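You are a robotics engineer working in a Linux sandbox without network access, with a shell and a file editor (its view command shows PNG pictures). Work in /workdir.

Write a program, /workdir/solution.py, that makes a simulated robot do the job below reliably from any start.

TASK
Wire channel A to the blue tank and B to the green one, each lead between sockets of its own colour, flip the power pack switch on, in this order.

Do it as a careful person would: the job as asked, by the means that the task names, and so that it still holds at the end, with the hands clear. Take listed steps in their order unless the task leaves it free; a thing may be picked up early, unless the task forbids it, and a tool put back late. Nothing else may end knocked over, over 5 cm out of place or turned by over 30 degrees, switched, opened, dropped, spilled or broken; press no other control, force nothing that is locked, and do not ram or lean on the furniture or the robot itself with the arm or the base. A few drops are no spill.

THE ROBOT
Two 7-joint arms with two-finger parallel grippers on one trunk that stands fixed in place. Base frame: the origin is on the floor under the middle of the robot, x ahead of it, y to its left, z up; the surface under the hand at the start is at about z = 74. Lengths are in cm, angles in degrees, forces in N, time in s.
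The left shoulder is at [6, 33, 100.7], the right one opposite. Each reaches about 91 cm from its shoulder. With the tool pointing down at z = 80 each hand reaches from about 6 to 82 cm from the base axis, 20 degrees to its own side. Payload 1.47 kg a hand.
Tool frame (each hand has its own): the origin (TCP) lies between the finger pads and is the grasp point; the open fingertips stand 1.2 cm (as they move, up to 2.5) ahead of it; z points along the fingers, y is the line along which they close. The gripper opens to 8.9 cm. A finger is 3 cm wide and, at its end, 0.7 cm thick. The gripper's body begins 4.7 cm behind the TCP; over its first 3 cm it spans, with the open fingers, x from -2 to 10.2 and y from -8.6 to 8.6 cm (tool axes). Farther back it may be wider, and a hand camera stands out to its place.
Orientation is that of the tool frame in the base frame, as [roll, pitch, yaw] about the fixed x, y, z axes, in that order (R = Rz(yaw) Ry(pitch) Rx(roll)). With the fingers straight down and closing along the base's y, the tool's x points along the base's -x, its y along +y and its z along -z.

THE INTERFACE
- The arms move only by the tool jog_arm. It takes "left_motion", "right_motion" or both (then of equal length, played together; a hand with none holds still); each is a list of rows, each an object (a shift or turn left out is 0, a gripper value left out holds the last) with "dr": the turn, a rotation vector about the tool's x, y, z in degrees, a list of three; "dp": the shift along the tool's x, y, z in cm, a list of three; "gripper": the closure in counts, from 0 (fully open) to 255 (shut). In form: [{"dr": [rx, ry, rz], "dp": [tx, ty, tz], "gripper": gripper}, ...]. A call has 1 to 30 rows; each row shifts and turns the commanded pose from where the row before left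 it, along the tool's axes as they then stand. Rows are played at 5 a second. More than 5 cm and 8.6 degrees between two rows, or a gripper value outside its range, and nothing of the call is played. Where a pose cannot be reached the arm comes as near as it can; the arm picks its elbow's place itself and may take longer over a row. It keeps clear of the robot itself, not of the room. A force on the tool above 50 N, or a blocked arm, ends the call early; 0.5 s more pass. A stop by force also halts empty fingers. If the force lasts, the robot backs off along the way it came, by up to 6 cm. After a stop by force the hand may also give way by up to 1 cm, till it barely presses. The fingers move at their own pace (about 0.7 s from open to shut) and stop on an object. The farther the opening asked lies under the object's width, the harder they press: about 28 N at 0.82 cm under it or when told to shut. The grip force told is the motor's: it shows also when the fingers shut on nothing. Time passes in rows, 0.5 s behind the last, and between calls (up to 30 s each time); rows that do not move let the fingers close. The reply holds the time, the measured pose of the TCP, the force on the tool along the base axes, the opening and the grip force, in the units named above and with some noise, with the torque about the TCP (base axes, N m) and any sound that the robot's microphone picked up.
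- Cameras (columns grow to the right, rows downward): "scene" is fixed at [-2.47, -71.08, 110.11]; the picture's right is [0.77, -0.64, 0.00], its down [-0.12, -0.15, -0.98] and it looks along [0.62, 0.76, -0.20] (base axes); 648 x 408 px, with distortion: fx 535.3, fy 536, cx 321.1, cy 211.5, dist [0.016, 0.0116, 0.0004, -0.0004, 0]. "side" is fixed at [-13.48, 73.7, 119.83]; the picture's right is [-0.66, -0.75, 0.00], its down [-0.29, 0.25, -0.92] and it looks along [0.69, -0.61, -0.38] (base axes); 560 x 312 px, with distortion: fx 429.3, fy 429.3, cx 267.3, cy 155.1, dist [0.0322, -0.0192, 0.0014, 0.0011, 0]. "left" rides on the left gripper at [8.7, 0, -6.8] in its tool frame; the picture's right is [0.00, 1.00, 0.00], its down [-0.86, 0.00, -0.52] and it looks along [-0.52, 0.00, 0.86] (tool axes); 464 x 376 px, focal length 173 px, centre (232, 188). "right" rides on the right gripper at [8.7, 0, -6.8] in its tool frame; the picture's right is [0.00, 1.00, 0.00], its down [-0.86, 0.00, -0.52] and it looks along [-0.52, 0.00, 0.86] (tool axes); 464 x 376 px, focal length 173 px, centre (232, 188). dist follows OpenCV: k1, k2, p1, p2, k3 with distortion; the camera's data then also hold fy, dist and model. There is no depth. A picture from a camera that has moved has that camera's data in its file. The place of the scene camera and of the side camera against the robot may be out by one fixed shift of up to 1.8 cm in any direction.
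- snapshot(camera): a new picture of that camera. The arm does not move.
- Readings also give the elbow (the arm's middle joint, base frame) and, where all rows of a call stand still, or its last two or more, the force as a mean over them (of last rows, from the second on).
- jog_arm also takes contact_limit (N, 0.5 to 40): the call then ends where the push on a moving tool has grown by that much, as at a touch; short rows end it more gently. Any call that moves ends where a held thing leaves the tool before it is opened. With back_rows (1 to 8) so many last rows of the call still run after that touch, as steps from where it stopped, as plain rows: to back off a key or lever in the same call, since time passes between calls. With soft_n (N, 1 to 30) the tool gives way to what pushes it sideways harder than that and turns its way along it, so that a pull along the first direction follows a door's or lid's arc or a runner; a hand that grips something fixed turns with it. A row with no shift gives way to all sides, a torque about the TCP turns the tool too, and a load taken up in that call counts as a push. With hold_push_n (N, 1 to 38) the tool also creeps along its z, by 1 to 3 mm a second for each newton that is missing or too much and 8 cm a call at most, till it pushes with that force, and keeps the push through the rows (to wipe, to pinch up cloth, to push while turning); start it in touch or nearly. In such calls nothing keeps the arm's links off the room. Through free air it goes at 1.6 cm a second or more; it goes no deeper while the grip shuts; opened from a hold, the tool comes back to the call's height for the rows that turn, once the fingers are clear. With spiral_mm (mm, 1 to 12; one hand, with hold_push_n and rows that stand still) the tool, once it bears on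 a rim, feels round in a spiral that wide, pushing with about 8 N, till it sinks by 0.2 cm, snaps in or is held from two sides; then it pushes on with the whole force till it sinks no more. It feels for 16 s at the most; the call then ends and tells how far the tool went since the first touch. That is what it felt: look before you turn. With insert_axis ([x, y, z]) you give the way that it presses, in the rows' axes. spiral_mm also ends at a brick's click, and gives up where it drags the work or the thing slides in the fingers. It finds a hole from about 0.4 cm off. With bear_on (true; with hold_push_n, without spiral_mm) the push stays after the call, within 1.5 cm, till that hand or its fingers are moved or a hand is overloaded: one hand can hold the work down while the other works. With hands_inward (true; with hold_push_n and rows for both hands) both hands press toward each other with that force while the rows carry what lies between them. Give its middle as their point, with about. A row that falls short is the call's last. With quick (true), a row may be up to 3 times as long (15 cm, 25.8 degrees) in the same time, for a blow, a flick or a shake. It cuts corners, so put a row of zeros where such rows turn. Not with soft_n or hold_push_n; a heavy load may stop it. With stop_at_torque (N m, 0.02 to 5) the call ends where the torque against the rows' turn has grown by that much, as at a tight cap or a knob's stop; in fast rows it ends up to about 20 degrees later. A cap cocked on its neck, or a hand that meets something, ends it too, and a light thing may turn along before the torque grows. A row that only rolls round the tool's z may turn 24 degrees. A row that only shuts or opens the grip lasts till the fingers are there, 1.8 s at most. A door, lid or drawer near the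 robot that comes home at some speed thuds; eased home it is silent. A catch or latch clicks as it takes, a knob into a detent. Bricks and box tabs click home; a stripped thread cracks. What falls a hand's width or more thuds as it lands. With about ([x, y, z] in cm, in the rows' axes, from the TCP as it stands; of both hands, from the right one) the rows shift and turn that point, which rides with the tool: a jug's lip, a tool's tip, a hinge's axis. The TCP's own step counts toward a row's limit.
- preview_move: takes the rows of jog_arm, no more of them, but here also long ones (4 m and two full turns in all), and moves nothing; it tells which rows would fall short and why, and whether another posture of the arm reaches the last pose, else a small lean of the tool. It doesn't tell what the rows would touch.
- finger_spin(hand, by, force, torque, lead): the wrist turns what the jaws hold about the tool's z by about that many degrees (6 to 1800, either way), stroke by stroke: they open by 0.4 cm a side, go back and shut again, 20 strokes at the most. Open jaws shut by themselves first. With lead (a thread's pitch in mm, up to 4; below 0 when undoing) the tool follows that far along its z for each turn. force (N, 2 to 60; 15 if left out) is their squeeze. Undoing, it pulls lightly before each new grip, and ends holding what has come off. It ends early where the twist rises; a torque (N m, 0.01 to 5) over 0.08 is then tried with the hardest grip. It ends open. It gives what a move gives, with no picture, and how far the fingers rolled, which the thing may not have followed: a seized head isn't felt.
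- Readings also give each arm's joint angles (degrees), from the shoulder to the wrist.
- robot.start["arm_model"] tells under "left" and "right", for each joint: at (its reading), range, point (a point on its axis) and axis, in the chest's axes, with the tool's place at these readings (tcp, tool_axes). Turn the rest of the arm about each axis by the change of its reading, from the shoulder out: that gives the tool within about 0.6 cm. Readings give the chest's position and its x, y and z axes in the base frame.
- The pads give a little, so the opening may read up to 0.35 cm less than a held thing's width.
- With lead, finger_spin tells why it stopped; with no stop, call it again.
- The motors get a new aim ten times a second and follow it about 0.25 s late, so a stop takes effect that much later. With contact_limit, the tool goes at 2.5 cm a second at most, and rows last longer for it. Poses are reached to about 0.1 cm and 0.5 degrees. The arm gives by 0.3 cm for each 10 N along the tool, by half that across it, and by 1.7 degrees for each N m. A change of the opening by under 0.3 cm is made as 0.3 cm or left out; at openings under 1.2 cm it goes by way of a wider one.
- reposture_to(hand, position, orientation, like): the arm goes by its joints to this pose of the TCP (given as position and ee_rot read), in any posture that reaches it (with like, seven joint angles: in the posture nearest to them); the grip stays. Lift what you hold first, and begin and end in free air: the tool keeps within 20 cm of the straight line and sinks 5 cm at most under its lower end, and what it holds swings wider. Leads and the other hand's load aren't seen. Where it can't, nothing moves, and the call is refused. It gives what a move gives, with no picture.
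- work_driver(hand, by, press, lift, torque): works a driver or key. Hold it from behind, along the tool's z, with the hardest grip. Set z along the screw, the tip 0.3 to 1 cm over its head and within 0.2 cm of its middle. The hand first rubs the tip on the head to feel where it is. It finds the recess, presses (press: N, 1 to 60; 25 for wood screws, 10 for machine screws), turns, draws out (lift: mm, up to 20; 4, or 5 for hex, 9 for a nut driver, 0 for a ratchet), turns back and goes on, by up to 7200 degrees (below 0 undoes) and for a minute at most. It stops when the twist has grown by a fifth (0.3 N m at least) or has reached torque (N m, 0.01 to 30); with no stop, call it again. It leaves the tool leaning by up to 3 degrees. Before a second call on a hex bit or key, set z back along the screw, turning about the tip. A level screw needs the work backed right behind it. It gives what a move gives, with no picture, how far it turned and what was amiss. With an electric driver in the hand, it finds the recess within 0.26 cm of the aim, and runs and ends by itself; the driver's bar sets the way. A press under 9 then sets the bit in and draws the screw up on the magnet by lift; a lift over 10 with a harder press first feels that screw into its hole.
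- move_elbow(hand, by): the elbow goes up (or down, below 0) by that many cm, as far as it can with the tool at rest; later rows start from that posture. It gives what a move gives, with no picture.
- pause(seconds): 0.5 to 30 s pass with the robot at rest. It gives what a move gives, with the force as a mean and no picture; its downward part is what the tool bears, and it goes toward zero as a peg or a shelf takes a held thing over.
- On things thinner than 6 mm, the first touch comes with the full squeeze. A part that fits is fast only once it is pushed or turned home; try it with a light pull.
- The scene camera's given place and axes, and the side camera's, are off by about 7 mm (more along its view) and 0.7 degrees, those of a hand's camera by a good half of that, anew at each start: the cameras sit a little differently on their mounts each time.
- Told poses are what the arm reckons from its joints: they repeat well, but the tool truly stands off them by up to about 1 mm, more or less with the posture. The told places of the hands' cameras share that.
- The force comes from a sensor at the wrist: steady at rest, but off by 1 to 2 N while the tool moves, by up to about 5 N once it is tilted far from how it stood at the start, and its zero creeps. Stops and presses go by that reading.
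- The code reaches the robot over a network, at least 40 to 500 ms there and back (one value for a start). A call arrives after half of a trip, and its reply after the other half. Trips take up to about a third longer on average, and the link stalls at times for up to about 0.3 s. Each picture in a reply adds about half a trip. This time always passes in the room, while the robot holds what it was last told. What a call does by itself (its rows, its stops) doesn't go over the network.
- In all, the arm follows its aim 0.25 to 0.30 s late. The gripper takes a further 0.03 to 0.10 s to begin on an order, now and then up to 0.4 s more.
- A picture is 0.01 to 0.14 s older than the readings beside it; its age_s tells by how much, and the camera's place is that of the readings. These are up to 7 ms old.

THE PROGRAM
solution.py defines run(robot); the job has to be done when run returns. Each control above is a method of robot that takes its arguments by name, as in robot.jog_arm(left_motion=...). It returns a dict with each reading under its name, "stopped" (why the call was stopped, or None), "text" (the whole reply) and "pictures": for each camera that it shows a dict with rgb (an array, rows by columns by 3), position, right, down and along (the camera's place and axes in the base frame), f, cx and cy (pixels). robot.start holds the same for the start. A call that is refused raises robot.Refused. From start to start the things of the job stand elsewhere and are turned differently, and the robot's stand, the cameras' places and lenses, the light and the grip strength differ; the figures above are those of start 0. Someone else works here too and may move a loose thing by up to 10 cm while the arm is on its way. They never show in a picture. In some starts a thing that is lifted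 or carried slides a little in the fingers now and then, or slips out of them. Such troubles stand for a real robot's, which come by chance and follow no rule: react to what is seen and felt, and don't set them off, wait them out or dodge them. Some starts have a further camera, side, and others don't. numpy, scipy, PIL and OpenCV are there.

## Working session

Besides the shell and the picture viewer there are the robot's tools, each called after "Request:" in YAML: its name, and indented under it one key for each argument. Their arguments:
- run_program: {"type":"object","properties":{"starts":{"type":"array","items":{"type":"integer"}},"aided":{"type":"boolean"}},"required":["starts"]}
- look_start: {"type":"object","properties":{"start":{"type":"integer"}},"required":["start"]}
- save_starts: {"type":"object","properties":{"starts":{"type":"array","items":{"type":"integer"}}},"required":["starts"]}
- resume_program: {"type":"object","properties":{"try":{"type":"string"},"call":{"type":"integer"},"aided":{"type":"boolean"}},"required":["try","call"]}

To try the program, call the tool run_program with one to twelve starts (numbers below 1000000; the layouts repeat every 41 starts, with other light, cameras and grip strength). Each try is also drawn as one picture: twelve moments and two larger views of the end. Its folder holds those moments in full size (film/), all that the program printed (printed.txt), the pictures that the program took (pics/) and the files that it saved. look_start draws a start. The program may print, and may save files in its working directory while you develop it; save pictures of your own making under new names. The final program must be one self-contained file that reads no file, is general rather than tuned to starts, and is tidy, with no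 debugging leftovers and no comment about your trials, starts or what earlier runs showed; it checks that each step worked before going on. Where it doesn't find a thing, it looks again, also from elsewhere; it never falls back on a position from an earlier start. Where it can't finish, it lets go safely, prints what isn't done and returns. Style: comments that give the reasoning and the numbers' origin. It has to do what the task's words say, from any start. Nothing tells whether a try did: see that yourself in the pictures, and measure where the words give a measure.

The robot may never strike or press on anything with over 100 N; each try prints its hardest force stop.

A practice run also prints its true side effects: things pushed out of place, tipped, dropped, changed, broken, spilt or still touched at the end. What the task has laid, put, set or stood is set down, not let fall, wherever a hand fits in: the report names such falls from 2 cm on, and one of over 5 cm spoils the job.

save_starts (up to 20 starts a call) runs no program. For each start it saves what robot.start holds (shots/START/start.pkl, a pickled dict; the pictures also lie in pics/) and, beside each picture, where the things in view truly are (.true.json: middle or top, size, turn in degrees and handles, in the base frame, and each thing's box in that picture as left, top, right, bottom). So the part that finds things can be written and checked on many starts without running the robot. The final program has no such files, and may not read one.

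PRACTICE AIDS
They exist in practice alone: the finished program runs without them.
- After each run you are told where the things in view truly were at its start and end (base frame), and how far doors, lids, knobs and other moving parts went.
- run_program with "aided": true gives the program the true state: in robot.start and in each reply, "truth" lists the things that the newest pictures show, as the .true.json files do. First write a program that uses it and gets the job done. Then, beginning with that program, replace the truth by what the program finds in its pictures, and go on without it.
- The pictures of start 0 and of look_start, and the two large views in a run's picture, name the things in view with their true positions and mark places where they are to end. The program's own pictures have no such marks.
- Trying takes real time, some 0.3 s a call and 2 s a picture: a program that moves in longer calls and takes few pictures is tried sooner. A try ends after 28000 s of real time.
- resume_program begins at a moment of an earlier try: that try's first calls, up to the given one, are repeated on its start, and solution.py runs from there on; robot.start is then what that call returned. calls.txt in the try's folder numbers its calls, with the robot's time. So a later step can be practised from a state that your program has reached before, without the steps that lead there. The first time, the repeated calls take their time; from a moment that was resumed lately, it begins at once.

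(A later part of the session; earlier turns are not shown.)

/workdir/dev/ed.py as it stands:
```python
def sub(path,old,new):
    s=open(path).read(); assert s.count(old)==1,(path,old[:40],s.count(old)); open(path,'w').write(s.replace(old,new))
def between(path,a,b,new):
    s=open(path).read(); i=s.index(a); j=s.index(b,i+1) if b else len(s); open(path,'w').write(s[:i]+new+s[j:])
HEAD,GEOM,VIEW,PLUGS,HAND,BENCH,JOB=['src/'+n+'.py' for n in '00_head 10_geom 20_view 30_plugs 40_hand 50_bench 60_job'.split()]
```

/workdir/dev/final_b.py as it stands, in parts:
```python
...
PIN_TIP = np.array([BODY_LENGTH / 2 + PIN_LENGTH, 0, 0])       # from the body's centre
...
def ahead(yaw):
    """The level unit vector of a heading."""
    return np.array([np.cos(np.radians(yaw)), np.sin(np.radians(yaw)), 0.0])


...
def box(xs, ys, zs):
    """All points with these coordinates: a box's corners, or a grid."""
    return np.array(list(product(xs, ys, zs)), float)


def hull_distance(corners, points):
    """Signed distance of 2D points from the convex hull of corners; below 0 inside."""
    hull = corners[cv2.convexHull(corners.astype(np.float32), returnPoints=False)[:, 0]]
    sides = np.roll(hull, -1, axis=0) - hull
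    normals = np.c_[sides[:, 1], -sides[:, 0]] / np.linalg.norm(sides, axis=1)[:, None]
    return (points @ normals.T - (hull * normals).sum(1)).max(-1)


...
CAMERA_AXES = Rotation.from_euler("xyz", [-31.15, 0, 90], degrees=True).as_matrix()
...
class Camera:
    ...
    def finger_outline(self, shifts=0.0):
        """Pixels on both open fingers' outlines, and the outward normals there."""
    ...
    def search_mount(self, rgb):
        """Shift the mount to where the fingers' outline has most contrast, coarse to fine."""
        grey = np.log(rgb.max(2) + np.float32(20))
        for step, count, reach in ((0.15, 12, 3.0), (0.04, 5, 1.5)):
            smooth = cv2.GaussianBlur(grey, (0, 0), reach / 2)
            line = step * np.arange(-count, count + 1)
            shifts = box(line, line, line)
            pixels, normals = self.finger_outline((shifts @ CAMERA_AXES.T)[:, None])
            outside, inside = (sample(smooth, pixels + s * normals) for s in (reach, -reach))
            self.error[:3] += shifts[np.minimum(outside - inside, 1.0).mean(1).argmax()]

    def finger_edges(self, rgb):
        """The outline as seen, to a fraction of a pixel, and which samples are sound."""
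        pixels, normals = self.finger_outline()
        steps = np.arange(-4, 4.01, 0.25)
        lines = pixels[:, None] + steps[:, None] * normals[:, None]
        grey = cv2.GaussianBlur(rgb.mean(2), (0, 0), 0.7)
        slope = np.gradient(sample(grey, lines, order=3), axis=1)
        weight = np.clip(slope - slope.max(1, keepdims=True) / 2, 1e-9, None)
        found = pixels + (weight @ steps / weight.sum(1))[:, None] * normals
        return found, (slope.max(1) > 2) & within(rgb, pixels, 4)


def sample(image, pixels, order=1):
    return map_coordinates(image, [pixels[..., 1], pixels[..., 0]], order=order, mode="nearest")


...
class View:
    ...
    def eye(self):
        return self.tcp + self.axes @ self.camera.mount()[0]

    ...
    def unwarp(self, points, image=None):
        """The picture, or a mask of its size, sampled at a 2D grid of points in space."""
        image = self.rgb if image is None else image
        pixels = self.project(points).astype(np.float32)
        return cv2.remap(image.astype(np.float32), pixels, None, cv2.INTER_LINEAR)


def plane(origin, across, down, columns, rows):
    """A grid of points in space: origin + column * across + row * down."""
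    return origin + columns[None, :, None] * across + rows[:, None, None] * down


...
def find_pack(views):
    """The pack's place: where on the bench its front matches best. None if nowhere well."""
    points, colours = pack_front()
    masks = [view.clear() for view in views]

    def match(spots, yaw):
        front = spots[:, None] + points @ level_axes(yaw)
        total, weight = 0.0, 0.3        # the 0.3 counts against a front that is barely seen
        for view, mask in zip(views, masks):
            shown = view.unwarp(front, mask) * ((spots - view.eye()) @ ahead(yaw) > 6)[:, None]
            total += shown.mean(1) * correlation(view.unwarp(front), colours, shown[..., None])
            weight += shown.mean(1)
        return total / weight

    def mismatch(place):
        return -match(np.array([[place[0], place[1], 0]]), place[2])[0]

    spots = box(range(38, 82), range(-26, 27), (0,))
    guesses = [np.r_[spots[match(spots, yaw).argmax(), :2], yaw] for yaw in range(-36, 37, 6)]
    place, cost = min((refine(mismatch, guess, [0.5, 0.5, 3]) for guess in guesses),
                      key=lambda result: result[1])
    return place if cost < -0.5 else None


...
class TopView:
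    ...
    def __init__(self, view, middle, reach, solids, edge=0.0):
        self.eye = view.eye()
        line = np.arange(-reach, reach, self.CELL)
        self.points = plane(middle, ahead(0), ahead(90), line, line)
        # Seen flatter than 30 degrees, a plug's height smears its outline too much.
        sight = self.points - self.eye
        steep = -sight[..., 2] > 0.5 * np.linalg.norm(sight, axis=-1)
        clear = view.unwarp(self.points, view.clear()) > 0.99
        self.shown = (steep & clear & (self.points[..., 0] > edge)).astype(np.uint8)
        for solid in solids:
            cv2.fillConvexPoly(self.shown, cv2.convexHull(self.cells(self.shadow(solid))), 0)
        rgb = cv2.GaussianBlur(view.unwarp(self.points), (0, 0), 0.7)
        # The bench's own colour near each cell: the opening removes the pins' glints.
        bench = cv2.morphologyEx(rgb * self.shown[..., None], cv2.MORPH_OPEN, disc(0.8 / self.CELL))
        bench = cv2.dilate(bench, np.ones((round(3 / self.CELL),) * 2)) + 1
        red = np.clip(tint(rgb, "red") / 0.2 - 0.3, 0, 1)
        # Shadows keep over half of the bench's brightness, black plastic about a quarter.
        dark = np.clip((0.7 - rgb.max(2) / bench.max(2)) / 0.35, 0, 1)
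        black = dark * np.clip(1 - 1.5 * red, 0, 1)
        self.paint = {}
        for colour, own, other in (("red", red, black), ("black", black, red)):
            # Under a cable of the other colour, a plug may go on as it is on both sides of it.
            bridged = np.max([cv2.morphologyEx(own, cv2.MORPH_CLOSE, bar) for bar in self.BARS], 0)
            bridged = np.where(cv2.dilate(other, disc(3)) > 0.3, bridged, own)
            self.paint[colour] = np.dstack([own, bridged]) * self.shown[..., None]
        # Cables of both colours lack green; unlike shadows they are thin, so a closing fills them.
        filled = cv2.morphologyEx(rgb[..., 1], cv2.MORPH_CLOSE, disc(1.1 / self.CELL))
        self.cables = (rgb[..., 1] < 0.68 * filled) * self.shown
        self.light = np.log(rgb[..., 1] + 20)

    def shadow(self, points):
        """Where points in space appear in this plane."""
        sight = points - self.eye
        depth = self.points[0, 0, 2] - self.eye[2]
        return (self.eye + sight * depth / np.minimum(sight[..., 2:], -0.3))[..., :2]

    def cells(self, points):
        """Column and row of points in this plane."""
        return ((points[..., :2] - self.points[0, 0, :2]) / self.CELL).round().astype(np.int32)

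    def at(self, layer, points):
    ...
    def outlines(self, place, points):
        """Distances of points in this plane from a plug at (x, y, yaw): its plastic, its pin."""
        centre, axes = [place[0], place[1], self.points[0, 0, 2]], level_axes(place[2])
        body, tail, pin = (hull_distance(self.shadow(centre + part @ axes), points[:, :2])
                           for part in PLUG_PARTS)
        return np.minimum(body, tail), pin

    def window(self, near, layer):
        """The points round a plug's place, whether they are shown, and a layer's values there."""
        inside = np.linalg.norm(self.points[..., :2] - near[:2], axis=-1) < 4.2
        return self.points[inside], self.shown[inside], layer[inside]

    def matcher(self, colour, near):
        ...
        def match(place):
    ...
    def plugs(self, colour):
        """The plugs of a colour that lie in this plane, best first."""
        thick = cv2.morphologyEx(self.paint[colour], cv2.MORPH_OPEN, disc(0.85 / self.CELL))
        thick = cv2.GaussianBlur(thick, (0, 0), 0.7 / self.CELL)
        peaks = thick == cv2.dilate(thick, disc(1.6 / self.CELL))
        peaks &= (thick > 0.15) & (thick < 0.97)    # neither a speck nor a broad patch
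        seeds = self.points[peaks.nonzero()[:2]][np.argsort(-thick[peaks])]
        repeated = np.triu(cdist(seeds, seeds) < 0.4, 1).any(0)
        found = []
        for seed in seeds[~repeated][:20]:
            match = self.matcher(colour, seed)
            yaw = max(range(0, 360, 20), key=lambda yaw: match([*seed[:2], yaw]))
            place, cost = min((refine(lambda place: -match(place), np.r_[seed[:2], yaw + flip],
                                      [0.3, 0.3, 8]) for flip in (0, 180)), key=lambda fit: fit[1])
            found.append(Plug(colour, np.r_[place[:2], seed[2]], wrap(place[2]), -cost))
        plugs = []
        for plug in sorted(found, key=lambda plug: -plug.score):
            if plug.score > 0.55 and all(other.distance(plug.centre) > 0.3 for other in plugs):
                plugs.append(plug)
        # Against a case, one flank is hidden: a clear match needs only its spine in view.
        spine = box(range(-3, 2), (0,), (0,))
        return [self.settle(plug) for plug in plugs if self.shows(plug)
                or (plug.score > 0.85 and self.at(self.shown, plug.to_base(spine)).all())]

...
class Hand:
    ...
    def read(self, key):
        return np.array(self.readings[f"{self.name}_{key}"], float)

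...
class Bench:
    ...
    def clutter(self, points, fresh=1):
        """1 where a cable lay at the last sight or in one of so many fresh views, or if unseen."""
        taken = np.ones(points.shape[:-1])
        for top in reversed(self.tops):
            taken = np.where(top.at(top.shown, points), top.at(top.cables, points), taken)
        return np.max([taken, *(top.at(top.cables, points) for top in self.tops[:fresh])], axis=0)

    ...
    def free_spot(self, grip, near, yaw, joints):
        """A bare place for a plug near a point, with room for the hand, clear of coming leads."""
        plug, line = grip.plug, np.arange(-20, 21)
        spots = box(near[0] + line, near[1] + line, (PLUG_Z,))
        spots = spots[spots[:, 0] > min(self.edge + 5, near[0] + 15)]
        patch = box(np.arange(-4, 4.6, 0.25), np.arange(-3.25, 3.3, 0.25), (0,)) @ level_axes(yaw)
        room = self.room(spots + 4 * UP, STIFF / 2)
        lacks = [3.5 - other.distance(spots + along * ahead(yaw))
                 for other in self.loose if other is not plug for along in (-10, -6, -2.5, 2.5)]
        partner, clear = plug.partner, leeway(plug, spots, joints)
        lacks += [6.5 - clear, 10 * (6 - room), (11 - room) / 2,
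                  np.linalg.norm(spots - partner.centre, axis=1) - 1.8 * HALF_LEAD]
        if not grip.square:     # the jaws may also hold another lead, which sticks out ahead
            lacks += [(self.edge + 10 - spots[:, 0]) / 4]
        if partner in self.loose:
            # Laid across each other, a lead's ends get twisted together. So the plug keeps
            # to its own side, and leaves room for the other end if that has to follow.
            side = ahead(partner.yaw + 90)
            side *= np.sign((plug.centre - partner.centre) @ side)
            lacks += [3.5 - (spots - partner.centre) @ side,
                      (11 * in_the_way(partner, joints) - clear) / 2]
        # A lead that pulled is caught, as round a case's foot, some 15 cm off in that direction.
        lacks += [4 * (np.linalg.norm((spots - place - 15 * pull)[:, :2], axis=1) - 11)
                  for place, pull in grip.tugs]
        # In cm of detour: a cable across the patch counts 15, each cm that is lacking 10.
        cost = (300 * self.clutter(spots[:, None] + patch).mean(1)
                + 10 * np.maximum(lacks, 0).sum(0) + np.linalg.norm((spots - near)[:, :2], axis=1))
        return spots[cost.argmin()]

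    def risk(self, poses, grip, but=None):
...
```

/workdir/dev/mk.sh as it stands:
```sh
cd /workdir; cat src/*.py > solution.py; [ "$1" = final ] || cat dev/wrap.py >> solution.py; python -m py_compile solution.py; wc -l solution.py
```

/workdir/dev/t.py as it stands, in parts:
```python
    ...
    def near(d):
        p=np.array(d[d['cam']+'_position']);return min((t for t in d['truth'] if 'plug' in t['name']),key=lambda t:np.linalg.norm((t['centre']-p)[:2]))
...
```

View /workdir/runs/072_start321/film.png

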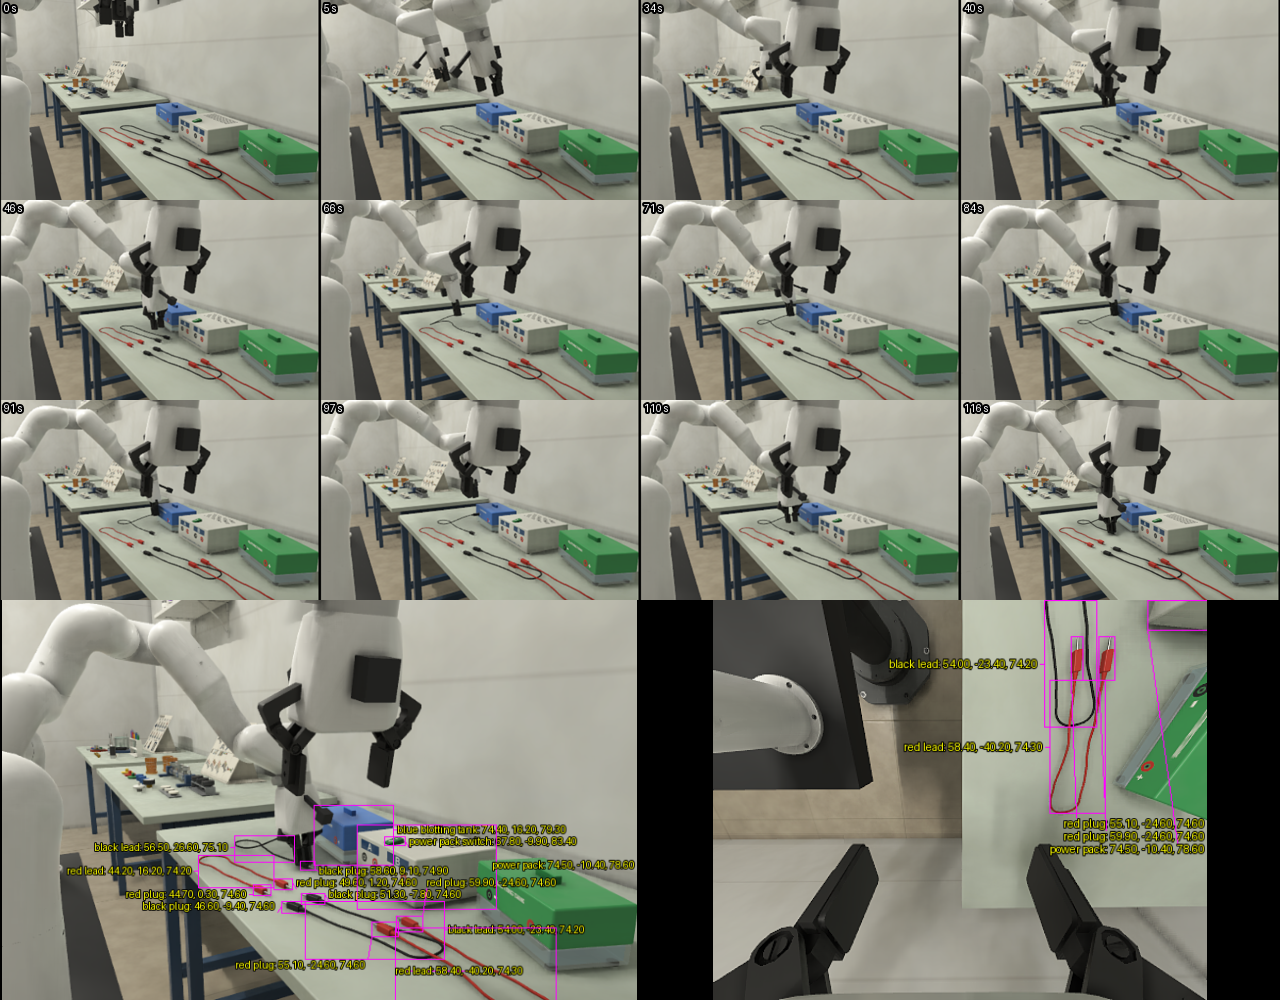

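```bash
cd /workdir; grep -n "\.points" src/*.py | grep -v 30_plugs; cat > /tmp/e.py <<'EOF'
exec(open('dev/ed.py').read())
sub(PLUGS,'''        self.eye = view.eye()
        line = np.arange(-reach, reach, self.CELL)
        self.points = plane(middle, ahead(0), ahead(90), line, line)
        # Seen flatter than 30 degrees, a plug's height smears its outline too much.
        sight = self.points - self.eye
        steep = -sight[..., 2] > 0.5 * np.linalg.norm(sight, axis=-1)
        clear = view.unwarp(self.points, view.clear()) > 0.99
        self.shown = (steep & clear & (self.points[..., 0] > edge)).astype(np.uint8)
''','''        self.eye, self.corner = view.eye(), middle - [reach, reach, 0]
        line = np.arange(0, 2 * reach, self.CELL)
        points = plane(self.corner, ahead(0), ahead(90), line, line)
        # Seen flatter than 30 degrees, a plug's height smears its outline too much.
        steep = self.eye[2] - middle[2] > 0.5 * np.linalg.norm(points - self.eye, axis=-1)
        clear = view.unwarp(points, view.clear()) > 0.99
        self.shown = (steep & clear & (points[..., 0] > edge)).astype(np.uint8)
''')
sub(PLUGS,"view.unwarp(self.points), (0, 0)","view.unwarp(points), (0, 0)")
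sub(PLUGS,"depth = self.points[0, 0, 2] -","depth = self.corner[2] -")
sub(PLUGS,'''self.points[0, 0, :2]) / self.CELL).round().astype(np.int32)
''','''self.corner[:2]) / self.CELL).round().astype(np.int32)

    def points(self, mask):
        """The points in this plane that a mask marks."""
        rows, columns = mask.nonzero()[:2]
        return self.corner + self.CELL * np.c_[columns, rows, np.zeros_like(rows)]
''')
sub(PLUGS,"place[1], self.points[0, 0, 2]]","place[1], self.corner[2]]")
sub(PLUGS,'''        inside = np.linalg.norm(self.points[..., :2] - near[:2], axis=-1) < 4.2
        return self.points[inside], self.shown[inside], layer[inside]
''','''        radius = round((PIN_TIP[0] + 1) / self.CELL)
        inside = cv2.circle(np.zeros_like(self.shown), self.cells(near), radius, 1, cv2.FILLED) > 0
        return self.points(inside), self.shown[inside], layer[inside]
''')
sub(PLUGS,"self.points[peaks.nonzero()[:2]][","self.points(peaks)[")
between(VIEW,'''        for step, count, reach in ((0.15''','''    def finger_edges''','''
        def contrast(shifts, reach):
            smooth = cv2.GaussianBlur(grey, (0, 0), reach / 2)
            pixels, normals = self.finger_outline((shifts @ CAMERA_AXES.T)[:, None])
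            outside, inside = (sample(smooth, pixels + s * normals) for s in (reach, -reach))
            return np.minimum(outside - inside, 1.0).mean(1)

        for step, count, reach in ((0.15, 12, 3.0), (0.04, 5, 1.5)):
            line = step * np.arange(-count, count + 1)
            shifts = box(line, line, line)
            self.error[:3] += shifts[in_batches(contrast, shifts, reach).argmax()]

''')
sub(VIEW,'''    guesses = [np.r_[spots[match(spots, yaw).argmax(), :2], yaw] for yaw in range(-36, 37, 6)]
''','''    guesses = [np.r_[spots[in_batches(match, spots, yaw).argmax(), :2], yaw]
               for yaw in range(-36, 37, 6)]
''')
sub(GEOM,'''def hull_distance(''','''def in_batches(function, points, *more):
    """A function's values at many points, worked out a hundred at a time to spare memory."""
    return np.concatenate([function(points[first:first + 100], *more)
                           for first in range(0, len(points), 100)])


def hull_distance(''')
sub(BENCH,'''        # In cm of detour: a cable across the patch counts 15, each cm that is lacking 10.
        cost = (300 * self.clutter(spots[:, None] + patch).mean(1)
                + 10 * np.maximum(lacks, 0).sum(0) + np.linalg.norm((spots - near)[:, :2], axis=1))
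        return spots[cost.argmin()]
''','''        cables = in_batches(lambda batch: self.clutter(batch[:, None] + patch).mean(1), spots)
        detour = np.linalg.norm((spots - near)[:, :2], axis=1)
        # In cm of detour: a cable across the patch counts 15, each cm that is lacking 10.
        return spots[np.argmin(detour + 300 * cables + 10 * np.maximum(lacks, 0).sum(0))]
''')
EOF
python /tmp/e.py; awk 'length>100' src/*; grep -n "self.points\b" src/*; python dev/mem.py
```

```text
src/30_plugs.py:77:        return self.points(inside), self.shown[inside], layer[inside]
src/30_plugs.py:111:        seeds = self.points(peaks)[np.argsort(-thick[peaks])]
imports (119, 119)
log (131, 152)
mount          kept    0 peak +   3 MB  0.6s (132, 152)
cal            kept    0 peak +   5 MB  0.1s (136, 152)
[-0.44  0.24  0.52 -0.3   0.19 -0.49]
mount          kept    0 peak +   3 MB  0.5s (136, 152)
cal            kept    0 peak +   5 MB  0.1s (136, 152)
[ 0.14 -0.02 -0.48 -0.26 -0.02  0.01]
cases          kept    0 peak +   5 MB  9.1s (137, 152)
[array([66.36,  5.42, -5.27]), array([70.42, 28.2 , 24.52]), array([ 67.57, -21.57,  12.07])]
cal2           kept    0 peak +   5 MB  0.9s (141, 152)
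cal2           kept    0 peak +   5 MB  1.0s (141, 152)
edge           kept    0 peak +   2 MB  0.0s (141, 152)
tops           kept   69 peak + 117 MB  1.6s (256, 272)
count          kept   69 peak +   9 MB  7.9s (256, 272)
count          kept   69 peak +   9 MB  7.9s (256, 272)
[(array([45.21, -4.24]), 132, 0.935), (array([53.48, 17.12]), -111, 0.948), (array([58.09, 15.27]), -111, 0.943), (array([40.18, -6.49]), 125, 0.939), (array([51.29,  1.06]), 96, 0.947), (array([56.22,  1.11]), 90, 0.943), (array([42.39, 25.09]), -88, 0.941), (array([47.29, 25.26]), -88, 0.958)]
tops2          kept  108 peak +  74 MB  0.8s (284, 297)
order          kept  108 peak +   0 MB  0.1s (284, 297)
hp             kept  109 peak +   1 MB  0.0s (284, 297)
grip           kept  109 peak +   2 MB  0.1s (284, 297)
spot           kept  109 peak +   7 MB  2.4s (284, 297)
[53.48 17.12 74.6 ]
appr           kept  109 peak +   1 MB  1.6s (284, 297)
(array([-7.3,  0. ,  0.5]), 0)
overhang       kept  109 peak +  26 MB  0.2s (286, 297)
align          kept  109 peak +   3 MB  0.4s (286, 297)
```

```bash
cd /workdir; sh dev/mk.sh final; md5sum solution.py; cp solution.py dev/final_c.py; (for i in $(seq 1 200); do ps -eo rss,args --sort=-rss | sed -n 2p | cut -c1-12; sleep 10; done > /tmp/rss.txt 2>&1 &) ; echo ok
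```

```text
1715 solution.py
ae8dff97cba63462de1f9b043951a464  solution.py
ok
```

Request:
run_program:
  starts: [321,336,359,360,343,352,346,357]

```text
start 321: the program ran to its end; ended at 687 s after 411 calls; force stops 0; side effects: none; picture: runs/073_start321/film.png
truly, at the start (base frame, cm): red lead middle [44.2, 16.2, 74.2]; red plug middle [44.7, 0.3, 74.6], turned 102.0 degrees; red plug middle [49.6, 1.2, 74.6], turned 104.0 degrees; black lead middle [54.6, 15.3, 74.2]; black plug middle [56.3, -0.5, 74.6], turned 109.0 degrees; black plug middle [61.1, 0.8, 74.6], turned 103.0 degrees; black lead middle [54.0, -23.4, 74.2]; black plug middle [46.6, -9.4, 74.6], turned 114.0 degrees; black plug middle [51.3, -7.8, 74.6], turned 110.0 degrees; red lead middle [58.4, -40.2, 74.3]; red plug middle [55.1, -24.6, 74.6], turned -84.0 degrees; red plug middle [59.9, -24.6, 74.6], turned 54.0 degrees; power pack switch middle [67.8, -9.9, 83.4], turned to -12.0 degrees (shut -12.0, open 12.0)
truly, at the end (base frame, cm): red lead middle [51.9, 3.8, 76.1]; red plug middle [66.3, 11.4, 78.8], turned -172.0 degrees; red plug middle [64.6, -6.7, 78.8], turned 165.0 degrees; black lead middle [54.8, 11.9, 76.1]; black plug middle [68.1, 23.2, 78.8], turned 112.0 degrees; black plug middle [64.9, -2.6, 78.8], turned 150.0 degrees; black lead middle [55.5, -23.7, 76.0]; black plug middle [71.3, -29.3, 78.8], turned 69.0 degrees; black plug middle [64.1, -12.6, 78.8], turned 17.0 degrees; red lead middle [53.2, -28.8, 76.2]; red plug middle [67.2, -40.6, 78.8], turned -20.0 degrees; red plug middle [63.8, -16.7, 78.8], turned 18.0 degrees; power pack switch middle [68.0, -9.9, 83.4], turned to 12.0 degrees (shut -12.0, open 12.0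)
truly, parts that move: power pack switch turns from -12 (shut) to 12 (open) degrees: -12 at the start, -12 to 12 on the way, 12 at the end
Done: finding the things
Done: wiring channel A to the blue tank
Done: wiring channel B to the green tank
Done: switching the power pack on

start 336: the program ran to its end; ended at 736 s after 379 calls; force stops 0; side effects: none; picture: runs/073_start336/film.png
truly, at the start (base frame, cm): red lead middle [50.1, 26.7, 74.2]; red plug middle [41.0, 13.7, 74.6], turned 66.0 degrees; red plug middle [45.5, 11.5, 74.6], turned 67.0 degrees; black lead middle [55.5, 14.4, 74.2]; black plug middle [51.7, -1.0, 74.6], turned 89.0 degrees; black plug middle [56.7, -1.4, 74.6], turned 83.0 degrees; black lead middle [44.3, -30.4, 74.2]; black plug middle [39.7, -15.2, 74.6], turned 105.0 degrees; black plug middle [44.7, -14.6, 74.6], turned 91.0 degrees; red lead middle [58.0, -28.7, 74.2]; red plug middle [51.4, -14.3, 74.6], turned 110.0 degrees; red plug middle [56.3, -12.9, 74.6], turned 105.0 degrees; power pack switch middle [66.6, -0.1, 83.4], turned to -12.0 degrees (shut -12.0, open 12.0)
truly, at the end (base frame, cm): red lead middle [50.2, 11.6, 76.1]; red plug middle [64.8, 19.7, 78.8], turned -117.0 degrees; red plug middle [62.7, 2.4, 78.8], turned -131.0 degrees; black lead middle [58.6, 22.7, 76.0]; black plug middle [63.7, 31.6, 78.8], turned 106.0 degrees; black plug middle [62.2, 6.5, 78.8], turned 148.0 degrees; black lead middle [54.5, -12.9, 75.9]; black plug middle [70.1, -15.6, 78.8], turned 53.0 degrees; black plug middle [63.4, -3.4, 78.8], turned 29.0 degrees; red lead middle [50.0, -15.9, 76.0]; red plug middle [62.8, -25.2, 78.8], turned 28.0 degrees; red plug middle [63.9, -7.6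, 78.8], turned 12.0 degrees; power pack switch middle [66.7, -0.1, 83.4], turned to 12.0 degrees (shut -12.0, open 12.0)
truly, parts that move: power pack switch turns from -12 (shut) to 12 (open) degrees: -12 at the start, -12 to 12 on the way, 12 at the end
Done: finding the things
Done: wiring channel A to the blue tank
Done: wiring channel B to the green tank
Done: switching the power pack on

start 359: the program ran to its end; ended at 717 s after 383 calls; force stops 0; side effects: none; picture: runs/073_start359/film.png
truly, at the start (base frame, cm): red lead middle [44.3, 40.4, 74.2]; red plug middle [42.2, 24.6, 74.6], turned 93.0 degrees; red plug middle [47.2, 24.8, 74.6], turned 95.0 degrees; black lead middle [57.9, 31.0, 74.2]; black plug middle [53.3, 16.6, 74.6], turned 69.0 degrees; black plug middle [57.9, 14.8, 74.6], turned 70.0 degrees; black lead middle [51.9, -17.5, 74.4]; black plug middle [39.9, -6.3, 74.6], turned 123.0 degrees; black plug middle [44.8, -4.0, 74.6], turned -39.0 degrees; red lead middle [54.5, -14.1, 74.3]; red plug middle [51.1, 1.5, 74.6], turned 150.0 degrees; red plug middle [56.1, 1.5, 74.6], turned 154.0 degrees; power pack switch middle [68.6, 5.4, 83.4], turned to -12.0 degrees (shut -12.0, open 12.0)
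truly, at the end (base frame, cm): red lead middle [55.7, 18.9, 76.3]; red plug middle [71.7, 22.3, 78.8], turned 115.0 degrees; red plug middle [65.4, 8.5, 78.8], turned -108.0 degrees; black lead middle [53.4, 23.3, 75.9]; black plug middle [66.8, 33.3, 78.8], turned -131.0 degrees; black plug middle [65.7, 12.7, 78.8], turned -133.0 degrees; black lead middle [51.7, -7.3, 76.1]; black plug middle [64.9, -16.0, 78.8], turned -15.0 degrees; black plug middle [64.9, 2.7, 78.8], turned -28.0 degrees; red lead middle [61.2, -18.7, 76.0]; red plug middle [67.3, -27.8, 78.8], turned 91.0 degrees; red plug middle [64.5, -1.4, 78.8], turned 4.0 degrees; power pack switch middle [68.7, 5.3, 83.4], turned to 12.0 degrees (shut -12.0, open 12.0)
truly, parts that move: power pack switch turns from -12 (shut) to 12 (open) degrees: -12 at the start, -12 to 12 on the way, 12 at the end
Done: finding the things
Done: wiring channel A to the blue tank
Done: wiring channel B to the green tank
Done: switching the power pack on

start 360: the program ran to its end; ended at 842 s after 433 calls; force stops 0; side effects: none; picture: runs/073_start360/film.png
truly, at the start (base frame, cm): red lead middle [39.5, 28.0, 74.2]; red plug middle [35.8, 12.6, 74.6], turned 87.0 degrees; red plug middle [40.8, 12.2, 74.6], turned 89.0 degrees; black lead middle [50.1, 13.1, 74.2]; black plug middle [42.9, -1.1, 74.6], turned 76.0 degrees; black plug middle [47.7, -2.6, 74.6], turned 70.0 degrees; black lead middle [25.1, -20.1, 71.9]; black plug middle [31.4, -6.1, 74.6], turned -121.0 degrees; black plug middle [35.5, -8.9, 74.6], turned -106.0 degrees; red lead middle [48.8, -35.5, 74.2]; red plug middle [42.5, -20.9, 74.6], turned 107.0 degrees; red plug middle [47.3, -19.7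, 74.6], turned 99.0 degrees; power pack switch middle [57.0, -5.7, 83.4], turned to -12.0 degrees (shut -12.0, open 12.0)
truly, at the end (base frame, cm): red lead middle [46.4, 7.9, 76.2]; red plug middle [63.5, 10.6, 78.8], turned 116.0 degrees; red plug middle [53.7, -2.5, 78.8], turned 161.0 degrees; black lead middle [43.8, 13.2, 76.0]; black plug middle [58.3, 21.4, 78.8], turned -140.0 degrees; black plug middle [54.1, 1.7, 78.8], turned -174.0 degrees; black lead middle [38.6, -15.4, 76.1]; black plug middle [50.9, -26.3, 78.8], turned 31.0 degrees; black plug middle [53.3, -8.3, 78.8], turned 10.0 degrees; red lead middle [48.6, -31.9, 75.6]; red plug middle [49.9, -38.2, 78.8], turned 70.0 degrees; red plug middle [52.9, -12.5, 78.8], turned -10.0 degrees; power pack switch middle [57.1, -5.7, 83.4], turned to 12.0 degrees (shut -12.0, open 12.0); green blotting tank middle [57.7, -32.8, 79.3], turned -95.0 degrees
truly, parts that move: power pack switch turns from -12 (shut) to 12 (open) degrees: -12 at the start, -12 to 12 on the way, 12 at the end
Done: finding the things
Done: wiring channel A to the blue tank
Done: wiring channel B to the green tank
Done: switching the power pack on

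start 343: the program ran to its end; ended at 674 s after 386 calls; force stops 0; side effects: none; picture: runs/073_start343/film.png
truly, at the start (base frame, cm): red lead middle [39.5, 20.3, 74.3]; red plug middle [29.0, 8.2, 74.6], turned -56.0 degrees; red plug middle [33.5, 5.7, 74.6], turned 58.0 degrees; black lead middle [37.0, 23.0, 74.4]; black plug middle [40.5, 5.7, 74.6], turned -73.0 degrees; black plug middle [40.3, 10.6, 74.6], turned -91.0 degrees; black lead middle [34.2, -24.6, 74.2]; black plug middle [27.8, -10.1, 74.6], turned 112.0 degrees; black plug middle [32.7, -8.9, 74.6], turned 98.0 degrees; red lead middle [52.1, -31.7, 74.2]; red plug middle [43.7, -18.3, 74.6], turned 118.0 degrees; red plug middle [48.3, -16.3, 74.6], turned 113.0 degrees; power pack switch middle [52.1, 0.5, 83.4], turned to -12.0 degrees (shut -12.0, open 12.0)
truly, at the end (base frame, cm): red lead middle [35.7, 11.9, 76.0]; red plug middle [50.2, 17.9, 78.8], turned 112.0 degrees; red plug middle [48.7, 3.5, 78.8], turned 149.0 degrees; black lead middle [32.9, 16.1, 76.1]; black plug middle [48.9, 7.7, 78.8], turned -154.0 degrees; black plug middle [45.8, 29.0, 78.8], turned -98.0 degrees; black lead middle [39.1, -14.1, 76.1]; black plug middle [54.9, -17.9, 78.8], turned -5.0 degrees; black plug middle [48.6, -2.3, 78.8], turned -34.0 degrees; red lead middle [40.4, -20.3, 76.1]; red plug middle [55.9, -29.9, 78.8], turned 60.0 degrees; red plug middle [48.4, -6.5, 78.8], turned -18.0 degrees; power pack switch middle [52.3, 0.5, 83.4], turned to 12.0 degrees (shut -12.0, open 12.0); blue blotting tank middle [54.8, 26.1, 79.3], turned -69.0 degrees; green blotting tank middle [62.6, -23.2, 79.3], turned -85.0 degrees
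truly, parts that move: power pack switch turns from -12 (shut) to 12 (open) degrees: -12 at the start, -12 to 12 on the way, 12 at the end
Done: finding the things
Done: wiring channel A to the blue tank
Done: wiring channel B to the green tank
Done: switching the power pack on

start 352: the program ran to its end; ended at 854 s after 483 calls; force stops 0; side effects: none; picture: runs/073_start352/film.png
truly, at the start (base frame, cm): red lead middle [27.0, 25.3, 73.6]; red plug middle [32.5, 10.5, 74.6], turned -131.0 degrees; red plug middle [36.9, 12.9, 74.6], turned -158.0 degrees; black lead middle [53.1, 29.0, 74.2]; black plug middle [46.2, 15.6, 74.6], turned 59.0 degrees; black plug middle [50.5, 13.0, 74.6], turned 60.0 degrees; black lead middle [30.4, -33.2, 74.2]; black plug middle [32.4, -17.4, 74.6], turned 53.0 degrees; black plug middle [37.2, -18.8, 74.6], turned 68.0 degrees; red lead middle [54.7, -14.6, 74.2]; red plug middle [44.0, -2.9, 74.6], turned 122.0 degrees; red plug middle [48.2, -0.2, 74.6], turned 117.0 degrees; power pack switch middle [56.1, -5.1, 83.4], turned to -12.0 degrees (shut -12.0, open 12.0)
truly, at the end (base frame, cm): red lead middle [44.2, 3.5, 76.3]; red plug middle [60.7, 12.7, 78.8], turned 104.0 degrees; red plug middle [52.7, -2.1, 78.8], turned 162.0 degrees; black lead middle [43.1, 15.0, 76.0]; black plug middle [58.0, 24.4, 78.8], turned -105.0 degrees; black plug middle [52.8, 2.1, 78.8], turned -177.0 degrees; black lead middle [43.5, -18.3, 75.8]; black plug middle [57.9, -23.3, 78.8], turned 85.0 degrees; black plug middle [52.6, -7.9, 78.8], turned 1.0 degrees; red lead middle [55.3, -23.0, 75.3]; red plug middle [57.0, -35.2, 78.8], turned -91.0 degrees; red plug middle [52.5, -12.1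, 78.8], turned -91.0 degrees; power pack switch middle [56.2, -5.1, 83.4], turned to 12.0 degrees (shut -12.0, open 12.0); green blotting tank middle [64.7, -29.8, 79.3], turned -94.0 degrees; blue blotting tank middle [66.4, 20.2, 79.3], turned -77.0 degrees
truly, parts that move: power pack switch turns from -12 (shut) to 12 (open) degrees: -12 at the start, -12 to 12 on the way, 12 at the end
Done: finding the things
Done: wiring channel A to the blue tank
Done: wiring channel B to the green tank
Done: switching the power pack on

start 346: the program ran to its end; ended at 894 s after 414 calls; force stops 0; side effects: none; picture: runs/073_start346/film.png
truly, at the start (base frame, cm): red lead middle [44.4, 23.3, 74.2]; red plug middle [38.8, 8.4, 74.6], turned 80.0 degrees; red plug middle [43.7, 7.5, 74.6], turned 82.0 degrees; black lead middle [52.4, 28.0, 74.2]; black plug middle [48.0, 12.8, 74.6], turned 87.0 degrees; black plug middle [53.0, 12.2, 74.6], turned 81.0 degrees; black lead middle [53.1, -22.8, 74.4]; black plug middle [40.1, -11.1, 74.6], turned 141.0 degrees; black plug middle [46.5, -10.6, 74.6], turned -40.0 degrees; red lead middle [56.3, -12.1, 74.2]; red plug middle [55.4, 3.7, 74.6], turned 88.0 degrees; red plug middle [60.3, 3.2, 74.6], turned 77.0 degrees; power pack switch middle [66.3, -0.8, 83.4], turned to -12.0 degrees (shut -12.0, open 12.0)
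truly, at the end (base frame, cm): red lead middle [50.7, 12.9, 76.1]; red plug middle [65.3, 17.6, 78.8], turned 157.0 degrees; red plug middle [62.9, 2.3, 78.8], turned -171.0 degrees; black lead middle [51.9, 18.9, 76.2]; black plug middle [65.8, 29.6, 78.8], turned 171.0 degrees; black plug middle [63.0, 6.5, 78.8], turned -164.0 degrees; black lead middle [48.5, -12.5, 76.0]; black plug middle [62.7, -3.6, 78.8], turned 35.0 degrees; black plug middle [64.0, -20.9, 78.8], turned -34.0 degrees; red lead middle [57.7, -24.6, 76.1]; red plug middle [62.1, -32.8, 78.8], turned 65.0 degrees; red plug middle [62.5, -7.8, 78.8], turned 52.0 degrees; power pack switch middle [66.4, -0.8, 83.4], turned to 12.0 degrees (shut -12.0, open 12.0); green blotting tank middle [70.3, -28.0, 79.3], turned -99.0 degrees
truly, parts that move: power pack switch turns from -12 (shut) to 12 (open) degrees: -12 at the start, -12 to 12 on the way, 12 at the end
Done: finding the things
Done: wiring channel A to the blue tank
Done: wiring channel B to the green tank
Done: switching the power pack on

start 357: the program ran to its end; ended at 830 s after 418 calls; force stops 0; side effects: none; picture: runs/073_start357/film.png
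truly, at the start (base frame, cm): red lead middle [45.2, 13.5, 74.2]; red plug middle [46.8, -0.4, 74.6], turned 79.0 degrees; red plug middle [51.7, -1.2, 74.6], turned 90.0 degrees; black lead middle [49.0, 27.5, 74.2]; black plug middle [48.4, 11.7, 74.6], turned 92.0 degrees; black plug middle [53.3, 12.3, 74.6], turned 95.0 degrees; black lead middle [31.3, -26.9, 73.0]; black plug middle [38.5, -13.0, 74.6], turned -68.0 degrees; black plug middle [42.5, -16.0, 74.6], turned 30.0 degrees; red lead middle [62.7, -26.2, 74.2]; red plug middle [51.6, -14.9, 74.6], turned 131.0 degrees; red plug middle [55.7, -12.0, 74.6], turned 121.0 degrees; power pack switch middle [69.2, -0.3, 83.4], turned to -12.0 degrees (shut -12.0, open 12.0)
truly, at the end (base frame, cm): red lead middle [49.6, 9.3, 75.9]; red plug middle [60.9, 16.8, 78.8], turned 163.0 degrees; red plug middle [65.8, 2.9, 78.8], turned 156.0 degrees; black lead middle [50.2, 15.1, 76.3]; black plug middle [59.2, 28.7, 78.8], turned -124.0 degrees; black plug middle [66.1, 7.0, 78.8], turned -95.0 degrees; black lead middle [50.4, -9.8, 76.1]; black plug middle [62.2, -20.8, 78.8], turned -89.0 degrees; black plug middle [65.5, -3.0, 78.8], turned 22.0 degrees; red lead middle [59.2, -23.9, 75.5]; red plug middle [58.6, -32.2, 78.8], turned -107.0 degrees; red plug middle [65.3, -7.1, 78.8], turned 72.0 degrees; power pack switch middle [69.3, -0.3, 83.4], turned to 12.0 degrees (shut -12.0, open 12.0); green blotting tank middle [67.3, -28.7, 79.3], turned -107.0 degrees; blue blotting tank middle [67.2, 23.8, 79.3], turned -82.0 degrees
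truly, parts that move: power pack switch turns from -12 (shut) to 12 (open) degrees: -12 at the start, -12 to 12 on the way, 12 at the end
Done: finding the things
Done: wiring channel A to the blue tank
Done: wiring channel B to the green tank
Done: switching the power pack on
```

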